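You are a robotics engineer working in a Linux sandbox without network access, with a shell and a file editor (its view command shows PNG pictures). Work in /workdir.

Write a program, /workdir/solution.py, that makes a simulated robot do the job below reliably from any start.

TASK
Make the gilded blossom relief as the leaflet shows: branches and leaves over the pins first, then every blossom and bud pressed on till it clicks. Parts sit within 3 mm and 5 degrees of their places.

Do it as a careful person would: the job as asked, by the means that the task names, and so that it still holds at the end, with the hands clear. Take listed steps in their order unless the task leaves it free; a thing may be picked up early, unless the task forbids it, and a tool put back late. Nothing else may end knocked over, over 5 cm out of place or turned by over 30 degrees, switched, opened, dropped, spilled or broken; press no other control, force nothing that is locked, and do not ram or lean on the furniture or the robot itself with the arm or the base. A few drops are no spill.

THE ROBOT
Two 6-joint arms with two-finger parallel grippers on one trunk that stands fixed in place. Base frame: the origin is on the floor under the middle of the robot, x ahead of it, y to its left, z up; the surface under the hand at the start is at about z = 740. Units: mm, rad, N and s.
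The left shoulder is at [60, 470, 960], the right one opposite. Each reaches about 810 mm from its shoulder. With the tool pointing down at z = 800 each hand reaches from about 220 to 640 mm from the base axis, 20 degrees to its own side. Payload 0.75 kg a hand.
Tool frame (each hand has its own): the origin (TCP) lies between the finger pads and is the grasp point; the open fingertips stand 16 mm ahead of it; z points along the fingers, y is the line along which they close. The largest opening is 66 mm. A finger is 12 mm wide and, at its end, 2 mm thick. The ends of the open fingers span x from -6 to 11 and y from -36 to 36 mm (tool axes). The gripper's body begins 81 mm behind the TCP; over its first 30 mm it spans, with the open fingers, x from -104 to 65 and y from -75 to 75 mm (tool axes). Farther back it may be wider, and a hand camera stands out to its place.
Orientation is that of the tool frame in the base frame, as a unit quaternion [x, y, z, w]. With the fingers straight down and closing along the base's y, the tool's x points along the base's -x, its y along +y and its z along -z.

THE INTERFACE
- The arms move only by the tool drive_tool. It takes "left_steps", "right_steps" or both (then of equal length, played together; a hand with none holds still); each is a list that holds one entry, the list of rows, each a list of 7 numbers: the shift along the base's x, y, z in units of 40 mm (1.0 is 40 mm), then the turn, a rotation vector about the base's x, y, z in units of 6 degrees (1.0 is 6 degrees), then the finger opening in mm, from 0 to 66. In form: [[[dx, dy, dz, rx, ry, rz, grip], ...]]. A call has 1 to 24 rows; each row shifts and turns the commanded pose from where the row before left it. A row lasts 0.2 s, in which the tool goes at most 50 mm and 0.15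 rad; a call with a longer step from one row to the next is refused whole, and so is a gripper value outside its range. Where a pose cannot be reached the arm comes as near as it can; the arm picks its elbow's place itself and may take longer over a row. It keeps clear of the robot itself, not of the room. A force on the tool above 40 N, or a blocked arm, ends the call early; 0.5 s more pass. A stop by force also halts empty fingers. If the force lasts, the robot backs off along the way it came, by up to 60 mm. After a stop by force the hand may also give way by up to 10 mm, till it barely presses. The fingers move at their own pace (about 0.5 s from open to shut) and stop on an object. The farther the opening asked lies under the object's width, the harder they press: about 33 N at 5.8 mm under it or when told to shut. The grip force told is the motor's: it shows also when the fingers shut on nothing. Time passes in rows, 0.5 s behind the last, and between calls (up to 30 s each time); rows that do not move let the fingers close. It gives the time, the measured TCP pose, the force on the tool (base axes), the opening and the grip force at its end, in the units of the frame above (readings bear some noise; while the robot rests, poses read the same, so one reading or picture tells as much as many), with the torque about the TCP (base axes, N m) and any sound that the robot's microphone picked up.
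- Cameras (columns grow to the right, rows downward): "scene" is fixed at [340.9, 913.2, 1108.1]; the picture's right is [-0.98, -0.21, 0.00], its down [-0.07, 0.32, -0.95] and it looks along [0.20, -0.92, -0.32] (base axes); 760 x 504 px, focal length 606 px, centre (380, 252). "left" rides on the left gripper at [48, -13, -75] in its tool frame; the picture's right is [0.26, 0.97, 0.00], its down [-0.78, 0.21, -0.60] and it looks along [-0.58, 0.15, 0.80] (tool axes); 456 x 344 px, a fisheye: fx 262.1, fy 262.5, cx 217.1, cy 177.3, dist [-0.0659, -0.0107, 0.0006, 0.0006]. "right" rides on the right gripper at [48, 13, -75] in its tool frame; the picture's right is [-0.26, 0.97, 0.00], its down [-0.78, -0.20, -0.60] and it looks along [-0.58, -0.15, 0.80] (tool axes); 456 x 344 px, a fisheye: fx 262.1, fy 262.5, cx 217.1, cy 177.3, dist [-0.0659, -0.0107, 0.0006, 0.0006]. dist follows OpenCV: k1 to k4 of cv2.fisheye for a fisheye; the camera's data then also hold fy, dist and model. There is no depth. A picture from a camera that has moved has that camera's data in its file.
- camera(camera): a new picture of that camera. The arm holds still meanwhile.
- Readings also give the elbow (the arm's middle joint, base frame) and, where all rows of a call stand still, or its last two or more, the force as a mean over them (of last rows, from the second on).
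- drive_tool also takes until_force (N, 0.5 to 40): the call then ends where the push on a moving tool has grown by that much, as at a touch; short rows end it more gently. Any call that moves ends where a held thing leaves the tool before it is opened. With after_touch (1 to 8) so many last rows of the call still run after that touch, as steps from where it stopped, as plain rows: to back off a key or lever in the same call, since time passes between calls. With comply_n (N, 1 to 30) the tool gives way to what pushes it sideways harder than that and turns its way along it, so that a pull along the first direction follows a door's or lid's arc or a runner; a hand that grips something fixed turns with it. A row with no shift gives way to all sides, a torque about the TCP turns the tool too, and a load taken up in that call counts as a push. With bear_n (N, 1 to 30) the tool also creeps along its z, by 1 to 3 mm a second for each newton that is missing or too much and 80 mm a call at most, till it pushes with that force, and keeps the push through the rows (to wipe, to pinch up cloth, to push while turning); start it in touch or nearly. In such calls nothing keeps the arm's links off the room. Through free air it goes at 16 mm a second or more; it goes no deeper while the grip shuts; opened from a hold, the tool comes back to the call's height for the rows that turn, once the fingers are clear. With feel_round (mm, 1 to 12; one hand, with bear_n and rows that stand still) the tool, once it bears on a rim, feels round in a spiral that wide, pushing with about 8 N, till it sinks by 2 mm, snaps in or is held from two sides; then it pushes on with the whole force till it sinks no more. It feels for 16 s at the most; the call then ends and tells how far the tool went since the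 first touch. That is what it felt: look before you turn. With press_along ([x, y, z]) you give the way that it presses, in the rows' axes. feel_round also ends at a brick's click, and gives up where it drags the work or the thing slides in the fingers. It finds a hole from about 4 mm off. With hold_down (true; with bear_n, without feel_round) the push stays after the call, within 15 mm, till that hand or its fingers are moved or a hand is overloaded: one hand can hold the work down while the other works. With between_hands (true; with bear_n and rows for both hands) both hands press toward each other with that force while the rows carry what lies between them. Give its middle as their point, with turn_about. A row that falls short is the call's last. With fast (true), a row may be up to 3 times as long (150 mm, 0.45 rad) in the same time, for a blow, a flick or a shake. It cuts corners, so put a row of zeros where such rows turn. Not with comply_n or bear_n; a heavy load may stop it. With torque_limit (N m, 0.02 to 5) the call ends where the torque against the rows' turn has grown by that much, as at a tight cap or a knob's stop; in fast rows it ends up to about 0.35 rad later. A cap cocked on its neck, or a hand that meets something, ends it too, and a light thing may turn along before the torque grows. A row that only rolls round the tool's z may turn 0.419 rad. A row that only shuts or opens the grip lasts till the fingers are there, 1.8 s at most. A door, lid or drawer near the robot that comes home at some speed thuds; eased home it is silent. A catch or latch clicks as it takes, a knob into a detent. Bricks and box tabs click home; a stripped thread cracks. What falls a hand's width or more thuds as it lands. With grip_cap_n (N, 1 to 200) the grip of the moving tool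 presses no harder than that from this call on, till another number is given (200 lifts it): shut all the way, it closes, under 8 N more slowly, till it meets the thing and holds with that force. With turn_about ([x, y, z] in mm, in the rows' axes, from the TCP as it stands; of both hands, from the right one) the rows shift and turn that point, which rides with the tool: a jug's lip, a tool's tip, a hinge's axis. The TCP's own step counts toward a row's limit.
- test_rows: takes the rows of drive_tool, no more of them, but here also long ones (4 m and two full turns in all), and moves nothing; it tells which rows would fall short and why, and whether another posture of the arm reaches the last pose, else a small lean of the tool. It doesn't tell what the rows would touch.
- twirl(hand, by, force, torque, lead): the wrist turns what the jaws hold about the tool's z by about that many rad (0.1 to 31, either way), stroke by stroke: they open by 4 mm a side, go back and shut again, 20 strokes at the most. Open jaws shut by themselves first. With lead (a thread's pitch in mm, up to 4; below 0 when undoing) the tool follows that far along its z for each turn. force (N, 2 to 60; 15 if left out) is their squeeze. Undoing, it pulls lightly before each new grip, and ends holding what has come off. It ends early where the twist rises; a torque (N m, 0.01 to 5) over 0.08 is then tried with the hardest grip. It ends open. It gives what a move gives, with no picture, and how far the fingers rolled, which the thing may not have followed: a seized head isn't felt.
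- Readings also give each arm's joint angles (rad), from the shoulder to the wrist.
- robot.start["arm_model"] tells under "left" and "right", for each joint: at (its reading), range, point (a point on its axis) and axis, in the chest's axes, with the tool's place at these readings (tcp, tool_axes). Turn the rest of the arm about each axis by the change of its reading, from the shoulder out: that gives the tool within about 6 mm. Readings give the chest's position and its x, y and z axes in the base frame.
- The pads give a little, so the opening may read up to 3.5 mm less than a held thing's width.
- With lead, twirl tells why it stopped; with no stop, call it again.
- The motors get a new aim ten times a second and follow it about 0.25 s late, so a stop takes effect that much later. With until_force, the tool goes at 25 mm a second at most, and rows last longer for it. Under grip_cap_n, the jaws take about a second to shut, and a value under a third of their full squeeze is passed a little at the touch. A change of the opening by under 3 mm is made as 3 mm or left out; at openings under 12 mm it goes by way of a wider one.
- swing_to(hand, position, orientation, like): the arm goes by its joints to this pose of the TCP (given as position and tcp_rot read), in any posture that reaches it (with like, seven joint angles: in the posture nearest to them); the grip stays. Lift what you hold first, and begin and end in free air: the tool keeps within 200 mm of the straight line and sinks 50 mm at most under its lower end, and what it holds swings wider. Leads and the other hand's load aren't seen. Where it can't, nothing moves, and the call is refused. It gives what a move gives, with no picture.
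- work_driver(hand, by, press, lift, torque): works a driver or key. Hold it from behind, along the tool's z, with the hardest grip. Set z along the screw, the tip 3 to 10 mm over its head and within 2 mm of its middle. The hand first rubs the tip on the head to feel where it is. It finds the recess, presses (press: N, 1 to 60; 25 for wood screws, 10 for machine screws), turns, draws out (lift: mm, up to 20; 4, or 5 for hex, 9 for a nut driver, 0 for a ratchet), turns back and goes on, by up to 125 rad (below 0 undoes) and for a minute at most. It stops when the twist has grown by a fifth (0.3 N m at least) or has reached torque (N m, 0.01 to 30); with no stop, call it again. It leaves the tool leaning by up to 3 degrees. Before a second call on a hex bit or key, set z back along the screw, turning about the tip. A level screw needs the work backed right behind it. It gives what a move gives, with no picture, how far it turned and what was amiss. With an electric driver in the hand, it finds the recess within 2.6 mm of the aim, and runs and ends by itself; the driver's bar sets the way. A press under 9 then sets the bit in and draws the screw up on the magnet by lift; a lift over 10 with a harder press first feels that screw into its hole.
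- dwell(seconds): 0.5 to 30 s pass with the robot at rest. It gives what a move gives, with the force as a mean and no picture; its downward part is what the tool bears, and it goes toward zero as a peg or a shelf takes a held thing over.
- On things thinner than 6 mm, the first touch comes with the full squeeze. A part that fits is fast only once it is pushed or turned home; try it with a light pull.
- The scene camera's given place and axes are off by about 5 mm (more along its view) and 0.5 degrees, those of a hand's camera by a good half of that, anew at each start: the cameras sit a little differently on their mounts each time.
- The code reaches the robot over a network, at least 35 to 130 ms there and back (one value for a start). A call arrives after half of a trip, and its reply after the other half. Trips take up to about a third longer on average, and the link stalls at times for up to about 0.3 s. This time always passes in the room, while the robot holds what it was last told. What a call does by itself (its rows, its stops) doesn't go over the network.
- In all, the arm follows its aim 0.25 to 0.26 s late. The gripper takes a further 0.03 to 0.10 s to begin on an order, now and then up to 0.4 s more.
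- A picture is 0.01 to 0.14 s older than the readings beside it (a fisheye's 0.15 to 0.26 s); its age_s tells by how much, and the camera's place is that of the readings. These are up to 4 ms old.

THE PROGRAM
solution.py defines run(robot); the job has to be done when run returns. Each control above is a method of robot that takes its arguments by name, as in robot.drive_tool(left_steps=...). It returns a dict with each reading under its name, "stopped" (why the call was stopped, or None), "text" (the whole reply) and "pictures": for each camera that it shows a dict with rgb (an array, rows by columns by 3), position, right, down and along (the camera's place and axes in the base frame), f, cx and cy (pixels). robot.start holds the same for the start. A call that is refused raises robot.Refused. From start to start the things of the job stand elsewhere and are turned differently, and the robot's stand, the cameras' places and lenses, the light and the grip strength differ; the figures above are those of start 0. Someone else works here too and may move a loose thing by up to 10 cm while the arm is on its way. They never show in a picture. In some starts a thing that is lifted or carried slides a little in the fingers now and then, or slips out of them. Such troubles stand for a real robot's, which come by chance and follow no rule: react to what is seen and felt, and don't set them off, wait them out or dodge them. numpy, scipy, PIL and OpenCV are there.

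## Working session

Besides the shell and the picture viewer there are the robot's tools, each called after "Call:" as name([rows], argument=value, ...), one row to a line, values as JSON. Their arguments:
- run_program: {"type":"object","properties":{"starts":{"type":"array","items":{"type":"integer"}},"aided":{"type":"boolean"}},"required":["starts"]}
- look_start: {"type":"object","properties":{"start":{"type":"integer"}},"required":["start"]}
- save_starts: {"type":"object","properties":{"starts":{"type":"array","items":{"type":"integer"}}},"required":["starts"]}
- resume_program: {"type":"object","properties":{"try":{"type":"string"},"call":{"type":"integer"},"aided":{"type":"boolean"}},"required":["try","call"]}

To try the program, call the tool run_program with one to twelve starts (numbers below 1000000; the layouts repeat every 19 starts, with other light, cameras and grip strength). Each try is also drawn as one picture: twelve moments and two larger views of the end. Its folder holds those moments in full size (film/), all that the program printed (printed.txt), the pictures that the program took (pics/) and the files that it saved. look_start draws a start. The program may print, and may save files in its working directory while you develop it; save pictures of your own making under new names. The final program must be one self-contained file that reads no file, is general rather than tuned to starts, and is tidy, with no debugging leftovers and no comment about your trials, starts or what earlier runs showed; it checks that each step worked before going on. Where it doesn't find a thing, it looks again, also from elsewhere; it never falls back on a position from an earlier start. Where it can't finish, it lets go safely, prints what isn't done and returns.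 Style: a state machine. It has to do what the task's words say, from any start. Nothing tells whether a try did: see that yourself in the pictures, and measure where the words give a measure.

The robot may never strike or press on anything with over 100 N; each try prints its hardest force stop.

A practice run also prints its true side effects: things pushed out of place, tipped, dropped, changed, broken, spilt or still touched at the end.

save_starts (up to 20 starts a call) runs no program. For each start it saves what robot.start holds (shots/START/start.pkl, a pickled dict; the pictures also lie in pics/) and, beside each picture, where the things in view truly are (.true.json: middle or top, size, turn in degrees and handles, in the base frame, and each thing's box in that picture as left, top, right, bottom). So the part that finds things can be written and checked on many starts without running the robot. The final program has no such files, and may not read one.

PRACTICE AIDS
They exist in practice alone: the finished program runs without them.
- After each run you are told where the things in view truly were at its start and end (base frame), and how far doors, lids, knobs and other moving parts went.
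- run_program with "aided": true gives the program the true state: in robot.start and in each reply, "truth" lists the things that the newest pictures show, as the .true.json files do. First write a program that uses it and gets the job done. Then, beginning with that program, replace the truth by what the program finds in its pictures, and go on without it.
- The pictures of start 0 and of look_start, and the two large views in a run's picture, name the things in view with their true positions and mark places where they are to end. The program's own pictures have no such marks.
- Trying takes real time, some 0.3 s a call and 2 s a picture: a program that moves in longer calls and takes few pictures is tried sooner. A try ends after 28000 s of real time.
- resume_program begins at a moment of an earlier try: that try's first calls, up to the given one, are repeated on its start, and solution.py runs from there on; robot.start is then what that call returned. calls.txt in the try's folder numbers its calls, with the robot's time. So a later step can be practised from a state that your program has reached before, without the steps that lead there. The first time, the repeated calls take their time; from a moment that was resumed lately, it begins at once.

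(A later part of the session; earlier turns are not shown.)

View /workdir/dev/a.png

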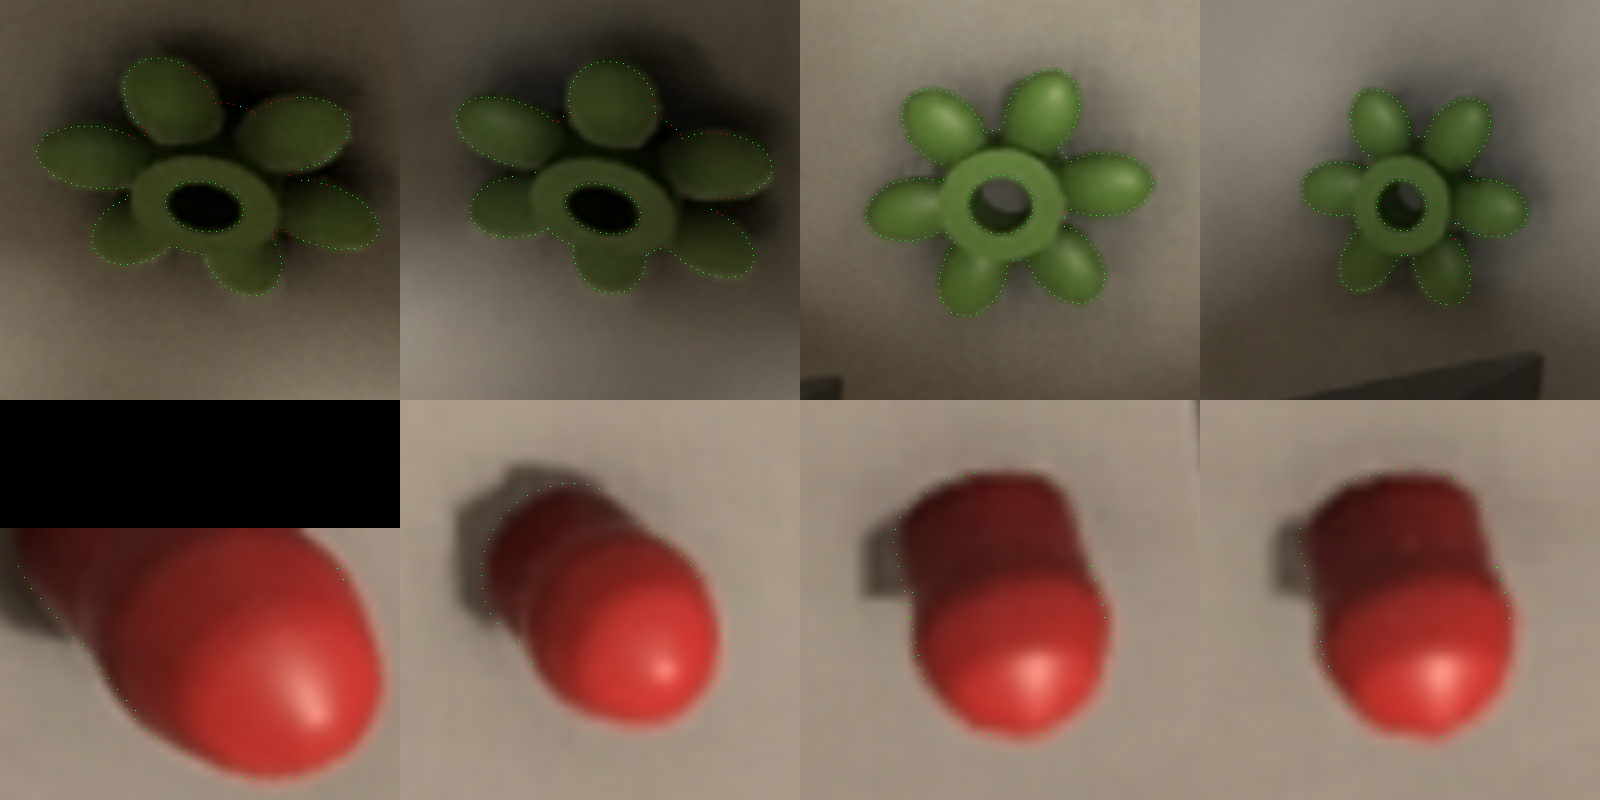

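View /workdir/dev/b.png

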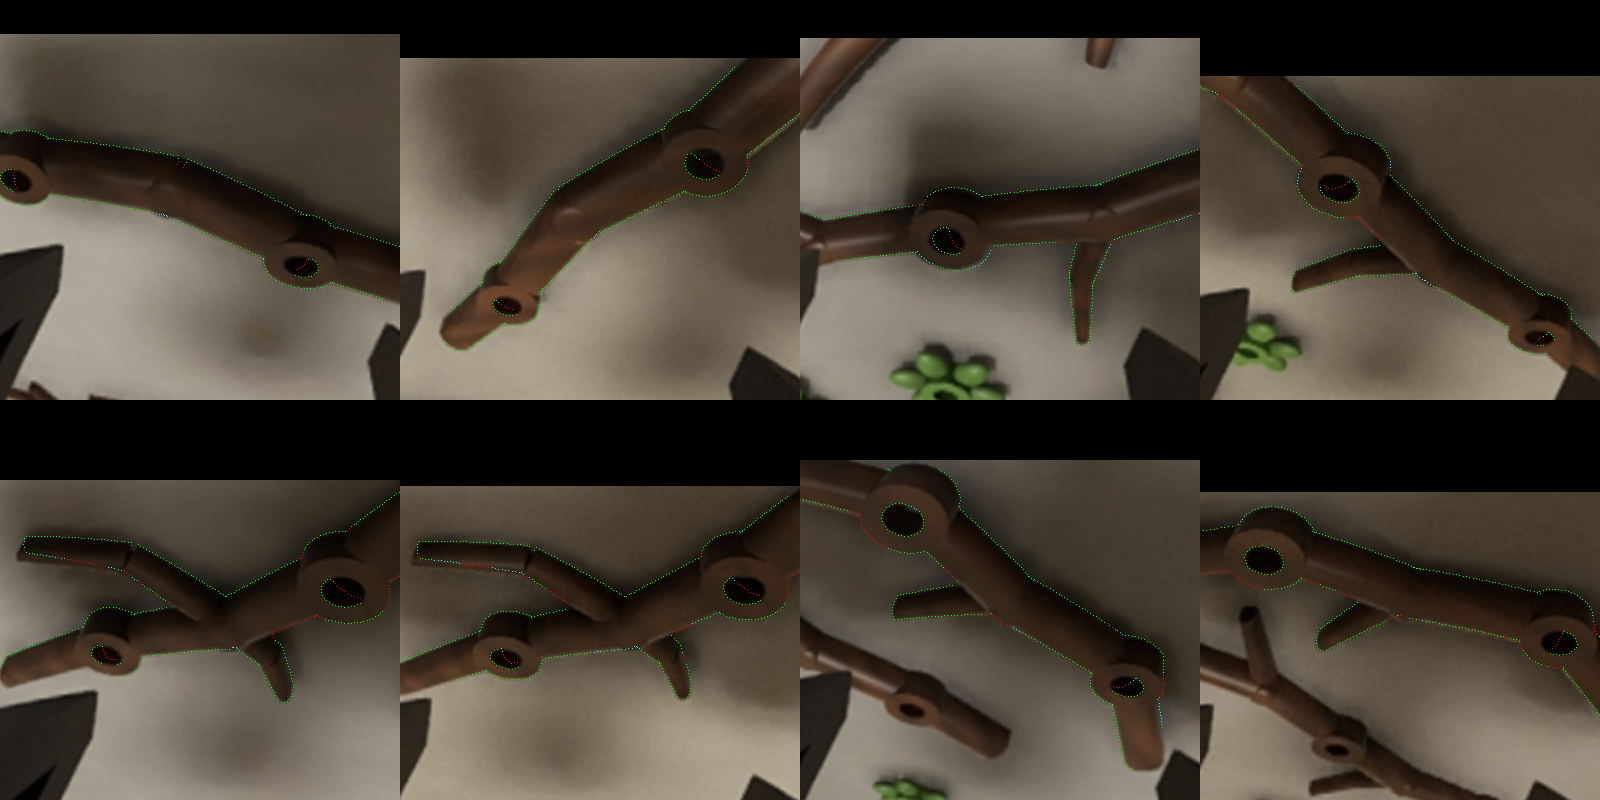

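```bash
cd /workdir && ls && ls dev runs && cat dev/xlib.py dev/vis0.py
```

```text
dev
pics
runs
shots
solution.py
start0
dev:
__pycache__
a.png
b.png
ba.py
data0.pkl
data0.py
fing.py
fing2.py
fit0.pkl
fit0.py
fit1.pkl
fit1.py
fit2.py
geo.py
kin0.py
leaf.py
leaf2.py
leaflet0.png
leaflet1.png
leaflet10.png
leaflet11.png
leaflet12.png
leaflet13.png
leaflet14.png
leaflet15.png
leaflet16.png
leaflet17.png
leaflet18.png
leaflet2.png
leaflet3.png
leaflet4.png
leaflet5.png
leaflet6.png
leaflet7.png
leaflet8.png
leaflet9.png
m0.png
m1.png
m2.png
m3.png
m4.png
mont.py
ortho.py
parts.py
parts2.py
ref.png
vis0.py
vis1.py
xlib.py

runs:
002_start1
003_start0
004_start0
005_start4
005_start6
import numpy as np, pickle, os, time, sys
from scipy.spatial.transform import Rotation as Rot
np.set_printoptions(precision=2,suppress=True,linewidth=160)
SH={'left':np.array([60,470,960.]),'right':np.array([60,-470,960.])}
def ori(head,tilt): return Rot.from_euler('z',head,degrees=True)*Rot.from_euler('y',-tilt,degrees=True)*Rot.from_quat([0,1,0,0])
def radial(h,p): return np.degrees(np.arctan2(p[1]-SH[h][1],p[0]-SH[h][0]))
class X:
    def __init__(s,robot):
        s.robot=robot; s.st=dict(robot.start); s.log=[]; s.grip={h:s.st[h+'_width'] for h in SH}; s.n=0
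    def pose(s,h): return np.array(s.st[h+'_position']),Rot.from_quat(s.st[h+'_tcp_rot'])
    def rows(s,h,rows,quiet=False,**k):
        r=s.robot.drive_tool(**{h+'_steps':[[[float(x) for x in r] for r in rows]]},**k); s.n+=1
        s.st.update(r); s.log.append(('move',h,rows,r))
        extra=[l for l in r['text'].split('\n') if not l.startswith(('clock','left_','right_','chest','left joints','right joints'))]
        t=np.sum(rows,0)
        if not quiet: print(s.n,h[0],t[:3]*40,t[3:6]*6,'->',r[h+'_position'],r[h+'_tcp_rot'],'F',r[h+'_wrist_force'],'w',r[h+'_width'],r[h+'_grip_force'],r['clock'],r['stopped'] or '',extra or '')
        return r
    def step(s,h,d,rv=(0,0,0),grip=None,n=None,hold=0,**k):
        if grip is not None: s.grip[h]=grip
        d=np.array(d,float);rv=np.array(rv,float)
        n=n or max(1,int(np.ceil(max(np.linalg.norm(d)/30,np.linalg.norm(rv)/.12))))
        rows=[list(d/n/40)+list(np.degrees(rv)/n/6)+[s.grip[h]]]*n+[[0]*6+[s.grip[h]]]*hold
        return s.rows(h,rows,**k)
    def goto(s,h,p,head=None,tilt=0,it=2,grip=None,R=None,**k):
        if R is None: R=ori(radial(h,p) if head is None else head,tilt)
        for i in range(it):
            p0,R0=s.pose(h)
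            r=s.step(h,np.array(p)-p0,(R*R0.inv()).as_rotvec(),grip,**k)
        return r
    def pic(s,h):
        r=s.robot.camera(camera=h); s.n+=1; s.log.append(('pic',h,{k:v for k,v in s.st.items() if k not in('pictures','truth')},r)); print(s.n,'pic',h); return r
    def save(s): pickle.dump(s.log,open('log.pkl','wb'))
import numpy as np, cv2
from scipy.spatial.transform import Rotation as Rot
def rz(a):
    c,s=np.cos(a),np.sin(a); return np.array([[c,-s,0],[s,c,0],[0,0,1.]])
def frame(R=np.eye(3),p=(0,0,0)):
    T=np.eye(4); T[:3,:3]=R; T[:3,3]=p; return T
def inv(T): return frame(T[:3,:3].T,-T[:3,:3].T@T[:3,3])
def apply(T,P): return P@T[:3,:3].T+T[:3,3]
def expm(v): return cv2.Rodrigues(np.asarray(v,float))[0]
def logm(R): return Rot.from_matrix(R).as_rotvec()
def flat(x,y,yaw,z=740.): return frame(rz(yaw),(x,y,z))
class Picture:
    def __init__(s,d):
        s.rgb=np.asarray(d['rgb']); s.h,s.w=s.rgb.shape[:2]
        R=np.array([d['right'],d['down'],d['along']],float).T
        u,_,vt=np.linalg.svd(R); s.told=frame(u@vt,d['position'])
        s.f=np.array([d['f'],d.get('fy',d['f'])]); s.c=np.array([d['cx'],d['cy']])
        s.dist=np.array(d['dist']) if d.get('model')=='fisheye' else None
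    def project(s,P):
        if s.dist is None: return P[...,:2]/np.maximum(P[...,2:],1e-3)*s.f+s.c
        r=np.maximum(np.hypot(P[...,0],P[...,1]),1e-9); t=np.minimum(np.arctan2(r,P[...,2]),1.6); q=t*t; k=s.dist
        return P[...,:2]*(t*(1+q*(k[0]+q*(k[1]+q*(k[2]+q*k[3]))))/r)[...,None]*s.f+s.c
    def rays(s,uv):
        m=(uv-s.c)/s.f; d=np.maximum(np.linalg.norm(m,axis=-1),1e-9)
        if s.dist is None: t=np.arctan(d)
        else:
            t=d.copy(); k=s.dist
            for _ in range(12): q=t*t; t=np.minimum(d/(1+q*(k[0]+q*(k[1]+q*(k[2]+q*k[3])))),1.5)
        return np.concatenate([m*(np.sin(t)/d)[...,None],np.cos(t)[...,None]],-1)
```

```bash
cd /workdir && cat dev/vis1.py dev/kin0.py
```

```text
from vis0 import *
COLOUR={'table':(160,150,135),'gold':(195,140,45),'pin':(38,27,17),'wood':(80,52,36),'pink':(215,112,118),'ruby':(135,42,48),
        'white':(240,220,190),'amber':(205,145,42),'green':(120,160,75),'red':(160,38,30),'finger':(35,30,25)}
MATS=list(COLOUR); GAMMA=2.2; LAM=.9
def features(rgb):
    l=np.log(np.asarray(rgb,np.float32)+12)
    return np.stack([.2*l.sum(-1),l[...,0]-l[...,1],.7*(l[...,1]-l[...,2])],-1)
LOOK=features([COLOUR[m] for m in MATS])
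RING=np.stack([np.cos(np.arange(32)*np.pi/16),np.sin(np.arange(32)*np.pi/16)],1)
class Hull:
    def __init__(s,mat,pts): s.mat=MATS.index(mat); s.pts=np.asarray(pts,float); s.mid=s.pts.mean(0)
    def rim(s,eye):
        d=s.pts-eye; u=d/np.linalg.norm(d,axis=1)[:,None]; a=u.mean(0)
        if (u@a).min()<.05*np.linalg.norm(a): a=np.array([0,0,-1.])
        e=np.cross(a,[.6,.8,.013]); g=np.stack([u@e,u@np.cross(a/np.linalg.norm(a),e)],1)/np.maximum(u@a,1e-3)[:,None]
        return s.pts[cv2.convexHull(g.astype(np.float32)*1000,returnPoints=False)[:,0]]
class Blob:
    def __init__(s,mat,mid,axes): s.mat=MATS.index(mat); s.mid=np.asarray(mid,float); s.A=np.asarray(axes,float); s.Ai=np.linalg.inv(s.A)
    def rim(s,eye):
        c=s.Ai@(eye-s.mid); n=c@c; a=np.cross(c,[.6,.8,.013]); b=np.cross(c,a)
        B=np.array([a/np.linalg.norm(a),b/np.linalg.norm(b)])*np.sqrt(max(1-1/n,1e-6))
        return (c/n+RING@B)@s.A.T+s.mid
def drum(mat,x,y,r,z0,z1): return Hull(mat,[(x+r*c,y+r*s,z) for z in (z0,z1) for c,s in RING])
def contour(pic,bodies,mask=None,step=1.6):
    """bodies: list of (solids, T camera<-body). Returns visible edge samples."""
    items=[]
    for b,(solids,T) in enumerate(bodies):
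        eye=inv(T)[:3,3]
        for k,s in enumerate(solids):
            m=apply(T,s.mid); big=s.mat==1
            if not big and s.mat!=10 and m[2]<.25*np.linalg.norm(m): continue
            P=s.rim(eye); P=np.vstack([P,P[:1]])
            Q=apply(T,P); Q/=np.linalg.norm(Q,axis=1)[:,None]
            L=np.concatenate([[0],np.cumsum(np.linalg.norm(np.diff(Q,axis=0),axis=1)+1e-9)])*pic.f[0]
            t=np.linspace(0,L[-1],max(12,int(L[-1]/(step*(2.5 if big else 1)))),endpoint=False)
            P=np.stack([np.interp(t,L,P[:,i]) for i in range(3)],1)
            uv=pic.project(apply(T,P))
            items.append((1e9 if big else np.linalg.norm(m),b,k,s.mat,P,uv))
    items.sort(key=lambda i:-i[0])
    label=np.zeros((pic.h*2,pic.w*2),np.int32)
    for j,it in enumerate(items): cv2.fillPoly(label,[np.round((it[5]*2+.5)*16).astype(np.int32)],j+1,shift=4)
    mats=np.array([0]+[it[3] for it in items]+[-1])
    if mask is not None: label[mask]=len(items)+1
    pic.label=mats[label]
    if not items: return None
    N=[]
    for it in items:
        uv=it[5]; t=np.roll(uv,-1,0)-np.roll(uv,1,0); n=np.stack([t[:,1],-t[:,0]],1); n/=np.linalg.norm(n,axis=1)[:,None]+1e-9
        N.append(n*np.sign((n*(uv-uv.mean(0))).sum()))
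    cnt=[len(it[5]) for it in items]
    e=dict(P=np.vstack([it[4] for it in items]),uv=np.vstack([it[5] for it in items]),n=np.vstack(N),
           body=np.repeat([it[1] for it in items],cnt),solid=np.repeat([it[2] for it in items],cnt),item=np.repeat(np.arange(len(items))+1,cnt))
    def at(off):
        q=np.round((e['uv']+off*e['n'])*2+.5).astype(int); return label[np.clip(q[:,1],0,pic.h*2-1),np.clip(q[:,0],0,pic.w*2-1)]
    e['inner']=mats[e['item']]; o=at(1.2); e['outer']=mats[o]
    uv=e['uv']
    ok=(mats[at(-1.)]==e['inner'])&(mats[at(-2.2)]==e['inner'])&(o<e['item'])&(e['outer']!=e['inner'])&(mats[at(2.6)]==e['outer'])
    ok&=(uv>4).all(1)&(uv[:,0]<pic.w-5)&(uv[:,1]<pic.h-5)
    if pic.dist is not None: ok&=np.linalg.norm(uv-[pic.w/2,pic.h/2],axis=1)<236
    return {k:v[ok] for k,v in e.items()}
def measure(pic,e,reach):
    if not hasattr(pic,'feat'): pic.img=(pic.rgb.astype(np.float32)/255)**GAMMA*255; pic.feat=features(pic.rgb)
    t=np.arange(-reach-3,reach+3.01,.5)
    uv=(e['uv'][:,None]+t[None,:,None]*e['n'][:,None]).astype(np.float32)
    F=cv2.remap(pic.feat,uv,None,cv2.INTER_LINEAR,borderMode=cv2.BORDER_REPLICATE)
    d=LOOK[e['inner']]-LOOK[e['outer']]
    g=np.einsum('ijk,ik->ij',F,d/np.maximum((d*d).sum(1),.05)[:,None])
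    W=len(t)-12
    resp=(sum(g[:,6-k:6-k+W]-g[:,6+k:6+k+W] for k in (1,2,3,4)))/3.2
    score=np.minimum(resp,1+.2*(resp-1))*np.exp(-.5*(t[6:-6]/(1.1*reach))**2)
    j=score.argmax(1); i=np.arange(len(j)); e['strength']=resp[i,j]
    C=cv2.remap(pic.img,uv,None,cv2.INTER_LINEAR,borderMode=cv2.BORDER_REPLICATE)[i[:,None],j[:,None]+np.arange(13)]
    cin,cout=C[:,1:3].mean(1),C[:,10:12].mean(1); dc=cin-cout
    d=dc-LAM*cout*((dc*cout).sum(1)/((cout*cout).sum(1)+1e-6))[:,None]
    a=np.einsum('ijk,ik->ij',C-cout[:,None],d/((dc*d).sum(1)+1e-4)[:,None])
    slope=np.maximum(a[:,:-1]-a[:,1:],0)[:,1:-1]**2
    off=t[6+j]+(slope@(np.arange(10)-4.5)*.5)/(slope.sum(1)+1e-6)
    e['off']=off; e['aim']=(e['uv']*e['n']).sum(1)+off
    e['good']=(e['strength']>.3)&(j>0)&(j<W-1)
    return e
def twist(x,about):
    R=expm(x[:3]); return frame(R,about-R@about+x[3:])
def solve(res,x0,prior,scale,iters=4,eps=None):
    """robust Gauss-Newton; res(x)->(residuals, weights)"""
    x=np.array(x0,float)
    for _ in range(iters):
        r,w=res(x); J=np.stack([(res(x+d)[0]-r)/1e-4 for d in np.eye(len(x))*1e-4],1)
        w=w/(1+(r/scale)**2)**2
        H=J.T@(J*w[:,None]); x=x-np.linalg.solve(H+prior,J.T@(w*r)+prior@x)
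    return x,H
def draw(pic,e,sc=2):
    im=cv2.resize(pic.rgb[...,::-1],None,fx=sc,fy=sc,interpolation=cv2.INTER_CUBIC)
    if e is None: return im
    for uv,o,g in zip(e['uv'],e['off'],e['good']):
        q=tuple(int(round(v)) for v in (uv+.5)*sc-.5); cv2.circle(im,q,0,(0,255,0) if g and abs(o)<.8 else (255,255,0) if g else (0,0,255),1)
    return im
from vis0 import *
class Kin:
    def __init__(s,start,h):
        m=start['arm_model'][h]; J=[0,1,3,4,5,6]; c=np.array([0,0,960.])
        s.q0=np.array(m['at'])[J]; s.ax=np.array(m['axis'])[J]; s.ax/=np.linalg.norm(s.ax,axis=1)[:,None]; s.pt=np.array(m['point'])[J]+c; s.range=np.array(m['range'])[J]
        u,_,vt=np.linalg.svd(np.array(m['tool_axes']).T); s.T0=frame(u@vt,m['tcp']+c)
    def fk(s,q):
        T=np.eye(4); A=[];P=[]
        for i in range(6):
            A.append(T[:3,:3]@s.ax[i]); P.append(apply(T,s.pt[i]))
            R=expm(s.ax[i]*(q[i]-s.q0[i])); T=T@frame(R,s.pt[i]-R@s.pt[i])
        return T@s.T0,np.array(A),np.array(P)
    def jac(s,q):
        T,A,P=s.fk(q); return T,np.vstack([A.T,np.cross(A,T[:3,3]-P).T])
    def ik(s,T,q):
        q=q.copy()
        for _ in range(8):
            T1,J=s.jac(q); q+=np.linalg.solve(J,np.r_[logm(T[:3,:3]@T1[:3,:3].T),T[:3,3]-T1[:3,3]])
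        return q
def Q(r,h): return np.array(r[h+'_joint angles'])[[0,1,3,4,5,6]]
def TP(r,h): return frame(Rot.from_quat(r[h+'_tcp_rot']).as_matrix(),r[h+'_position'])
```

```bash
cd /workdir && cat dev/parts.py dev/parts2.py dev/fit0.py dev/fit2.py dev/mont.py solution.py
```

```text
import pickle,sys
from vis1 import *; from mont import mont; from ba import *
np.set_printoptions(precision=2,suppress=True,linewidth=160)
def fingers(w):
    S=[]
    for s in(1,-1):
        S.append(Hull('finger',[(x,s*(w/2+y),16.9) for x in(-1.1,8.9) for y in(-.1,1.85)]+[(x,s*(w/2+y),-35) for x in(-19.8,19.2) for y in(5.05,24.5)]))
        S.append(Hull('finger',[(x,s*(w/2+y),z) for x in(-21,21) for y,z in((4.6,-30),(23,-30),(33,-35),(37,-44),(37,-64),(7,-64))]))
    return S
D=pickle.load(open('data0.pkl','rb'))
for d in D:
    p=d['pic']=Picture(d['d']); contour(p,[(fingers(d['width']),inv(p.told)@d['tool'])]); d['mask']=cv2.dilate((p.label==10).astype('u1'),np.ones((41,41)))>0
def ry(a): c,s=np.cos(a),np.sin(a); return np.array([[c,0,s],[0,1,0],[-s,0,c]])
def blossom(mat,cm,p):
    S=[Blob(mat,rz(k*2*np.pi/5)@[p['r0'],0,p['z0']],rz(k*2*np.pi/5)@ry(-p['phi']/10)@np.diag([p['a'],p['b'],p['c']])) for k in range(5)]
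    return S+[Blob(cm,(0,0,p['zc']),np.diag([p['rc'],p['rc'],p['hc']])),drum('pin',0,0,p['rh'],0,p['hh'])]
def leaf(p):
    S=[Blob('green',rz(k*np.pi/3)@[p['r0'],0,p['z0']],rz(k*np.pi/3)@ry(-p['phi']/10)@np.diag([p['a'],p['b'],p['c']])) for k in range(6)]
    return S+[drum('green',0,0,p['rh'],0,p['hh']),drum('pin',0,0,p['ri'],p['hh'],p['hh']+.02)]
def bud(p): return [drum('red',0,0,p['rh'],0,p['hh']),Blob('red',(0,0,p['zc']),np.diag([p['rc'],p['rc'],p['hc']]))]
def views(name,off=(0,0),far=230,truth=None):
    V=[]
    for d in D:
        for t in (truth[d['run']] if truth else d['truth']):
            if t['name']!=name: continue
            T=inv(d['cam'])@flat(*t['centre'][:2],np.radians(t['yaw']))@frame(p=(-off[0],-off[1],0)); c=apply(T,np.array([*off,0.]))
            uv=d['pic'].project(c)
            if np.linalg.norm(c)<far and 20<uv[0]<436 and 15<uv[1]<300 and c[2]>0 and ('branch' in name or not d['mask'][int(uv[1]*2),int(uv[0]*2)]):
                V.append(dict(pic=d['pic'],T=T,T0=T.copy(),mask=d['mask'],prior=np.diag([1/.004**2]*2+[1/.05**2]+[1/5**2]*2+[1/1.2**2])))
    return V
def show(V,out,n=12,size=60,c=(0,0,8)):
    o=[]
    for v in sorted([v for v in V if 'e' in v],key=lambda v:np.linalg.norm(apply(v['T'],np.array(c,float))))[:n]:
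        u=v['pic'].project(apply(v['T'],np.array(c,float))).astype(int); k=int(np.ceil(200/size))
        im=cv2.copyMakeBorder(draw(v['pic'],v['e'],k),*[size*k]*4,0); o.append(im[max(0,u[1]*k):max(0,u[1]*k)+2*size*k,u[0]*k:u[0]*k+2*size*k])
    return o
if __name__=='__main__':
    o=[]
    for name,mat,cm,par,off in (('white blossom','white','amber',dict(r0=10.3,z0=10.5,phi=2,a=7,b=6,c=2,zc=11.5,rc=3.8,hc=2.5,rh=6,hh=8),(1,0)),
                            ('pink blossom','pink','ruby',dict(r0=9,z0=10.5,phi=2,a=6,b=5.2,c=2,zc=11.5,rc=3.8,hc=2.5,rh=6,hh=8),(1,0))):
        V=views(name); f=lambda p:blossom(mat,cm,p)
        bundle(f,par,{},V,sched=(10,6,4),verbose=False)
        par=bundle(f,par,{k:1.5 for k in par},V,sched=(4,3,3,2,2,2)); o+=show(V,None,4,50)
        print('offsets',np.mean([(inv(v['T0'])@v['T'])[:3,3] for v in V],0),np.degrees(np.median([logm((inv(v['T0'])@v['T'])[:3,:3]) for v in V],0)))
    V=views('leaf rosette',far=260); par=dict(r0=12,z0=4.5,phi=0,a=6.5,b=4.2,c=3.5,rh=8,hh=8.5,ri=4.1)
    bundle(leaf,par,{},V,sched=(10,6,4),verbose=False)
    par=bundle(leaf,par,{k:1.5 for k in par},V,sched=(4,3,3,2,2,2)); o+=show(V,None,4,50)
    print('offsets',np.mean([(inv(v['T0'])@v['T'])[:3,3] for v in V],0),np.degrees(np.median([logm((inv(v['T0'])@v['T'])[:3,:3]) for v in V],0)))
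    mont(o,cols=4)
from parts import *
import vis1
BR={'thick branch':dict(off=(-80,-60.5),holes=[(-105,-70),(-45,-35)],lines=[[(-140,-97,16,8.5),(-105,-70,14,8.5),(-72.5,-59,14,8.5),(-45,-35,13,8.5),(-18,-21,13,8.5)]]),
 'long branch':dict(off=(66,39),holes=[(20,8),(75,50)],lines=[[(-7,-12,13,8.5),(20,8,12,8.5),(47,35,11,8.5),(75,50,10,8.5),(109,65,9,8),(134,93,7,7)],[(47,35,6,6),(45,58,5,5),(38,76,4,4)],[(109,65,6,6),(138,58,4,4)]]),
 'forked branch':dict(off=(-78.5,25.5),holes=[(-88,-5),(-75,55)],lines=[[(-77,-44,13,8.5),(-88,-5,12,8.5),(-88,26,11,8.5),(-75,55,10,8.5),(-61,96,8,8)],[(-88,26,6,6),(-58,30,5,5),(-40,45,4,4)],[(-88,26,6,6),(-101,26,5,5),(-115,32,4,4)]]),
 'bent branch':dict(off=(59,-44.5),holes=[(25,-55),(90,-50)],lines=[[(-14,-35,13,8.5),(25,-55,12,8.5),(59,-47,11,8.5),(90,-50,9,8.5),(139,-31,7,7)],[(59,-47,6,6),(74,-21,4,4)]])}
def limb(a,b,wall):
    a,b=np.array(a),np.array(b); d=(b-a)[:2]/np.linalg.norm((b-a)[:2]); n=np.array([-d[1],d[0]])
    prof=[(-1,0),(1,0)]+[(np.cos(t),wall+(1-wall)*np.sin(t)) for t in np.linspace(0,np.pi,11)]
    return Hull('wood',[(*(v[:2]+n*s*v[2]/2),z*v[3]) for v in(a,b) for s,z in prof])
def branch(B,p):
    S=[]
    for i,l in enumerate(B['lines']):
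        vs=[[p[f'{k}{i}{j}'] for k in 'xywh'] for j in range(len(l))]
        S+=[limb(a,b,p['wall']/10) for a,b in zip(vs,vs[1:])]
    for x,y in B['holes']: S+=[drum('wood',x,y,p['rh'],0,p['hh']),drum('pin',x,y,p['ri'],p['hh'],p['hh']+.02)]
    return S
if __name__=='__main__':
  for lam in (0,.9):
    vis1.LAM=lam; print('LAM',lam)
    V=views('leaf rosette',far=260); par=dict(r0=12.9,z0=4.5,phi=1,a=6.5,b=4.6,c=3.6,rh=8,hh=8.5,ri=4.1)
    bundle(leaf,par,{},V,sched=(20,10,6,4),verbose=False)
    par=bundle(leaf,par,{k:1.5 for k in par},V,sched=(4,3,3,2)); o=show(V,None,4,50)
    V=[]
    for d in D:
        f=features(cv2.GaussianBlur(d['pic'].rgb,(0,0),1)); m=((f[...,1]>.85)).astype('u1'); n,l,st,ce=cv2.connectedComponentsWithStats(m)
        for i in range(1,n):
            r=d['cam'][:3,:3]@d['pic'].rays(ce[i]); t=(750-d['cam'][2,3])/r[2]; P=d['cam'][:3,3]+r*t
            if 0<t<230 and st[i,4]*(t/262)**2>115 and st[i,4]*(t/262)**2<260 and not d['mask'][int(ce[i,1]*2),int(ce[i,0]*2)]:
                T=inv(d['cam'])@flat(P[0],P[1],0); V.append(dict(pic=d['pic'],T=T,T0=T.copy(),mask=d['mask'],prior=np.diag([1/.004**2]*3+[1/5**2]*2+[1/1.**2])))
    par=dict(rh=6,hh=9,zc=11,rc=6.5,hc=7); bundle(bud,par,{},V,sched=(6,4),verbose=False)
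    par=bundle(bud,par,{k:2 for k in par},V,sched=(4,3,3,2)); o+=show(V,None,4,25)
  mont(o,cols=4)
  o=[]
  for name,B in BR.items():
    par=dict(wall=3,rh=9,hh=8.5,ri=4.1); sig=dict(wall=2,rh=1,hh=.3,ri=.5)
    for i,l in enumerate(B['lines']):
        for j,v in enumerate(l):
            for k,x in zip('xywh',v):
                par[f'{k}{i}{j}']=x
                if k in 'wh' or v[:2] not in B['holes']: sig[f'{k}{i}{j}']=1 if k=='h' else 2
    V=views(name,B['off'],260); f=lambda p:branch(B,p)
    for v in V:
        c=np.array([*B['off'],0.]); v['prior']=np.diag([1/.004**2]*2+[1/.05**2]+[1/8**2]*2+[1/1.2**2])
    bundle(f,par,{},V,sched=(16,10,6,4),verbose=False)
    par=bundle(f,par,sig,V,sched=(5,4,3,3,2),verbose=False)
    print(name,len(V),{k:round(float(par[k]),2) for k in('wall','rh','hh','ri')},[[tuple(round(float(par[f'{k}{i}{j}']),1) for k in 'xywh') for j in range(len(l))] for i,l in enumerate(B['lines'])],np.median(abs(np.concatenate([v['e']['off'][v['e']['good']] for v in V if 'e' in v])))*1.48)
    o+=show(V,None,2,100,(*B['off'],4))
  mont(o,cols=4,out='/workdir/dev/b.png')
import sys,pickle,time; sys.path.insert(0,'/workdir/dev')
from vis1 import *; from mont import mont
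np.set_printoptions(precision=2,suppress=True,linewidth=160)
PINS=np.array([(-105,-70),(-45,-35),(-88,-5),(-75,55),(-125,36),(-20,60),(30,85),(20,8),(75,50),(85,0),(90,-50),(25,-55),(-40,-87)],float)
def panel(PINS=PINS,r1=3.6,h1=28.5,r2=2.4,h2=36,W=150,D=110,H=20,hb=2.4):
    S=[Hull('gold',[(x,y,z) for x in(-W,W) for y in(-D,D) for z in(0,H)])]
    for x,y in PINS:
        S+=[drum('pin',x,y,r1,H,h1),Hull('pin',[(x+r2*k*c,y+r2*k*s,z) for k,z in [(1,h1)]+[(np.cos(a),h2-hb+hb*np.sin(a)) for a in np.linspace(0,1.45,5)] for c,s in RING[::2]])]
    return S
def darkmask(pic):
    m=(cv2.GaussianBlur(pic.rgb.astype('f4'),(0,0),1).max(2)<75).astype('u1')
    n,l,st,_=cv2.connectedComponentsWithStats(m); m=np.isin(l,[i for i in range(1,n) if st[i,4]>1500]).astype('u1')
    return cv2.resize(cv2.dilate(m,np.ones((7,7))),None,fx=2,fy=2,interpolation=0)>0
def fit(pic,S,T0,mask,sched=(24,16,10,6,3,2)):
    x=np.zeros(6); prior=np.diag([1/.07**2]*3+[1/10**2]*3); about=np.array([0,0,90.])
    for reach in sched:
        e=contour(pic,[(S,twist(x,about)@T0)],mask)
        if e is None or len(e['uv'])<20: return None,None
        e=measure(pic,e,reach)
        w=e['good']*np.where(e['solid']==0,.5,1.)
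        x,H=solve(lambda x:((pic.project(apply(twist(x,about)@T0,e['P']))*e['n']).sum(1)-e['aim'],w),x,prior,reach*.5)
    return twist(x,about)@T0,measure(pic,contour(pic,[(S,twist(x,about)@T0)],mask),2)
if __name__=='__main__':
  S=panel(); o=[]; out=[]
  for run in ('005_start4','005_start6'):
    L=pickle.load(open(f'runs/{run}/log.pkl','rb')); t=L[0][3]['truth'][0]; T=flat(*t['centre'][:2],np.radians(t['yaw']))
    P=[l for l in L if l[0]=='pic']
    for l in P[0:14]+P[22:36]:
      p=Picture(l[3]['pictures'][l[1]]); t0=time.time(); mask=darkmask(p)
      Tc,e=fit(p,S,inv(p.told)@T,mask)
      if Tc is None: continue
      true=T@inv(Tc); q=(e['good']&(abs(e['off'])<1)); 
      tool=frame(Rot.from_quat(l[2][l[1]+'_tcp_rot']).as_matrix(),l[2][l[1]+'_position'])
      tt=true@inv(p.told)@tool; dR=logm(tt[:3,:3]@tool[:3,:3].T)
      print(l[1][0],np.array(l[2][l[1]+'_joint angles'])[[0,1,3,4,5,6]],'dp',tt[:3,3]-tool[:3,3],'dr',np.degrees(dR),'tool',np.degrees(tool[:3,:3].T@dR),len(q),round(q.mean(),2),round(q[e['solid']>0].mean(),2),round(time.time()-t0,2))
      o.append(draw(p,e)); out.append((run,l,Tc,q[e['solid']>0].mean()))
  mont([o[0],o[2],o[15],o[17]],cols=2,sc=.9)
  pickle.dump(out,open('dev/fit0.pkl','wb'))
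import pickle
from kin0 import *
from scipy.optimize import least_squares
from vis1 import twist
np.set_printoptions(precision=2,suppress=True,linewidth=160)
out=pickle.load(open('/workdir/dev/fit1.pkl','rb'))
for run in ('005_start4','005_start6'):
  L=pickle.load(open(f'../runs/{run}/log.pkl','rb')); st=L[0][3]; t=st['truth'][0]
  for h in ('right','left'):
    K=Kin(st,h); D=[(l,T,H) for r,l,T,H in out if r==run and l[1]==h]
    E=[inv(K.fk(Q(l[2],h))[0])@TP(l[2],h) for l,T,H in D]; print(run,h,'fk err',np.abs([e[:3,3] for e in E]).max(0))
    M=np.array([inv(K.fk(Q(l[2],h))[0])@Picture(l[3]['pictures'][h]).told for l,T,H in D]); print('mount',M[:,:3,3].mean(0),M[:,:3,3].std(0))
    for mode in ('joint','joint+sag','rot','rot+joint'):
      def res(x):
        R=[]
        for l,T,H in D:
            q=Q(l[2],h); told=Picture(l[3]['pictures'][h]).told; T0,A,P=K.fk(q)
            dq=x[3:9]*.01 if 'joint' in mode else np.zeros(6)
            if 'sag' in mode:
                for k,i in enumerate((1,2,3,4)):
                    com=[0,.5*P[2]+.5*P[4],P[4],T0[:3,3]*.5+P[4]*.5,T0[:3,3]*.5+P[4]*.5][i]
                    dq[i]+=x[15+k]*.01*A[i]@np.cross(com-P[i],[0,0,-1])/300
            T1=K.fk(q+dq)[0]
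            if 'rot' in mode: T1[:3,:3]=K.fk(q+dq+x[19:25]*.01)[0][:3,:3]
            cam=T1@inv(T0)@told@frame(expm(x[9:12]*.01),x[12:15])
            e=inv(cam)@flat(t['centre'][0]+x[0],t['centre'][1]+x[1],np.radians(t['yaw']+x[2]))@inv(T)
            R.append(np.r_[np.degrees(logm(e[:3,:3]))*5,apply(e,np.array([0,0,100.]))-[0,0,100]])
        res.R=np.array(R)
        return np.r_[res.R.ravel()/.5,x[:3]/.4,x[3:9]/5,x[9:12]/.5,x[12:15]/3,x[15:19]/3,x[19:]/5]
      s=least_squares(res,np.zeros(25),loss='soft_l1'); res(s.x); x=s.x
      print(' ',mode,'rms',np.sqrt((res.R**2).mean(0))/[5,5,5,1,1,1],'pan',x[:3],'dq',x[3:9]*.573,'cam',x[9:12]*.573,x[12:15],'sag',x[15:19]*.573,'rot',x[19:]*.573)
import sys,glob,cv2,numpy as np
def mont(files,out='/workdir/dev/a.png',cols=3,sc=1.0,crop=None):
    ims=[]
    for f in files:
        i=cv2.imread(f) if isinstance(f,str) else f
        if crop: i=i[crop[1]:crop[3],crop[0]:crop[2]]
        i=cv2.resize(i,None,fx=sc,fy=sc,interpolation=cv2.INTER_CUBIC)
        if isinstance(f,str): cv2.putText(i,f.split('/')[-1],(4,14),0,.5,(0,255,0))
        ims.append(i)
    H=max(i.shape[0] for i in ims);W=max(i.shape[1] for i in ims)
    ims=[cv2.copyMakeBorder(i,0,H-i.shape[0],0,W-i.shape[1],0) for i in ims]
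    while len(ims)%cols: ims.append(ims[0]*0)
    cv2.imwrite(out,np.vstack([np.hstack(ims[j:j+cols]) for j in range(0,len(ims),cols)]))
if __name__=='__main__':
    mont(sys.argv[3:],cols=int(sys.argv[1]),sc=float(sys.argv[2]))
import sys; sys.path.insert(0,'/workdir/dev')
from xlib import *
def run(robot):
    x=X(robot); T=robot.start['truth']; x.log.append(('start',None,None,robot.start))
    P=np.array(T[0]['centre']); yaw=T[0]['yaw']
    rng=np.random.default_rng(int(P[0]))
    def ok(h,p,R): return np.linalg.norm(p-200*R.apply([0,0,1])-SH[h])<595
    try:
        for h,sg in (('right',-1),('left',1)):
            n=0
            home=x.pose(h)[0]
            x.goto(h,[380,sg*170,900],tilt=10,it=1)
            while n<14:
                p=np.array([rng.uniform(P[0]-130,P[0]+60),P[1]+sg*rng.uniform(-60,150),rng.uniform(815,900)])
                R=ori(radial(h,p)+rng.uniform(-45,45),rng.uniform(0,40))
                if not ok(h,p,R): continue
                x.goto(h,p,R=R,it=1,grip=[66,66,40,66,20][n%5],quiet=True,hold=2); x.pic(h); n+=1
            names=['white blossom','pink blossom'] if h=='right' else ['thick branch','long branch','forked branch','bent branch','leaf rosette']
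            for nm in names:
                c=min([t for t in T if t['name']==nm],key=lambda t:np.linalg.norm(t['centre']-SH[h]))['centre']
                for dz,tilt,dh,back in ((90,0,0,20),(50,20,-35,10),(45,35,30,0),(70,10,70,20)):
                    p=np.array(c)+[0,0,dz]; hd=radial(h,p)+dh
                    p+=back*np.array([np.cos(np.radians(hd)),np.sin(np.radians(hd)),0])
                    while not ok(h,p,ori(hd,tilt)): p[:2]+=(SH[h]-p)[:2]*.01
                    x.goto(h,p,R=ori(hd,tilt),it=1,grip=66,quiet=True,hold=2); x.pic(h); print(nm)
            x.goto(h,[300,sg*400,950],it=1)
        h='right'
        a=np.radians(yaw); u=np.array([np.cos(a),np.sin(a),0]); v=np.array([-np.sin(a),np.cos(a),0])
        p=P+u*185; p[2]=820
        x.goto(h,p,tilt=15,grip=0); p[2]=765
        x.goto(h,p,tilt=15,grip=0); x.pic(h)
        for i in range(6):
            x.step(h,-u*10,until_force=25); r=x.pic(h); print(r['truth'][0])
        x.step(h,u*10+[0,0,50]); x.pic('scene')
    finally: x.save()
```

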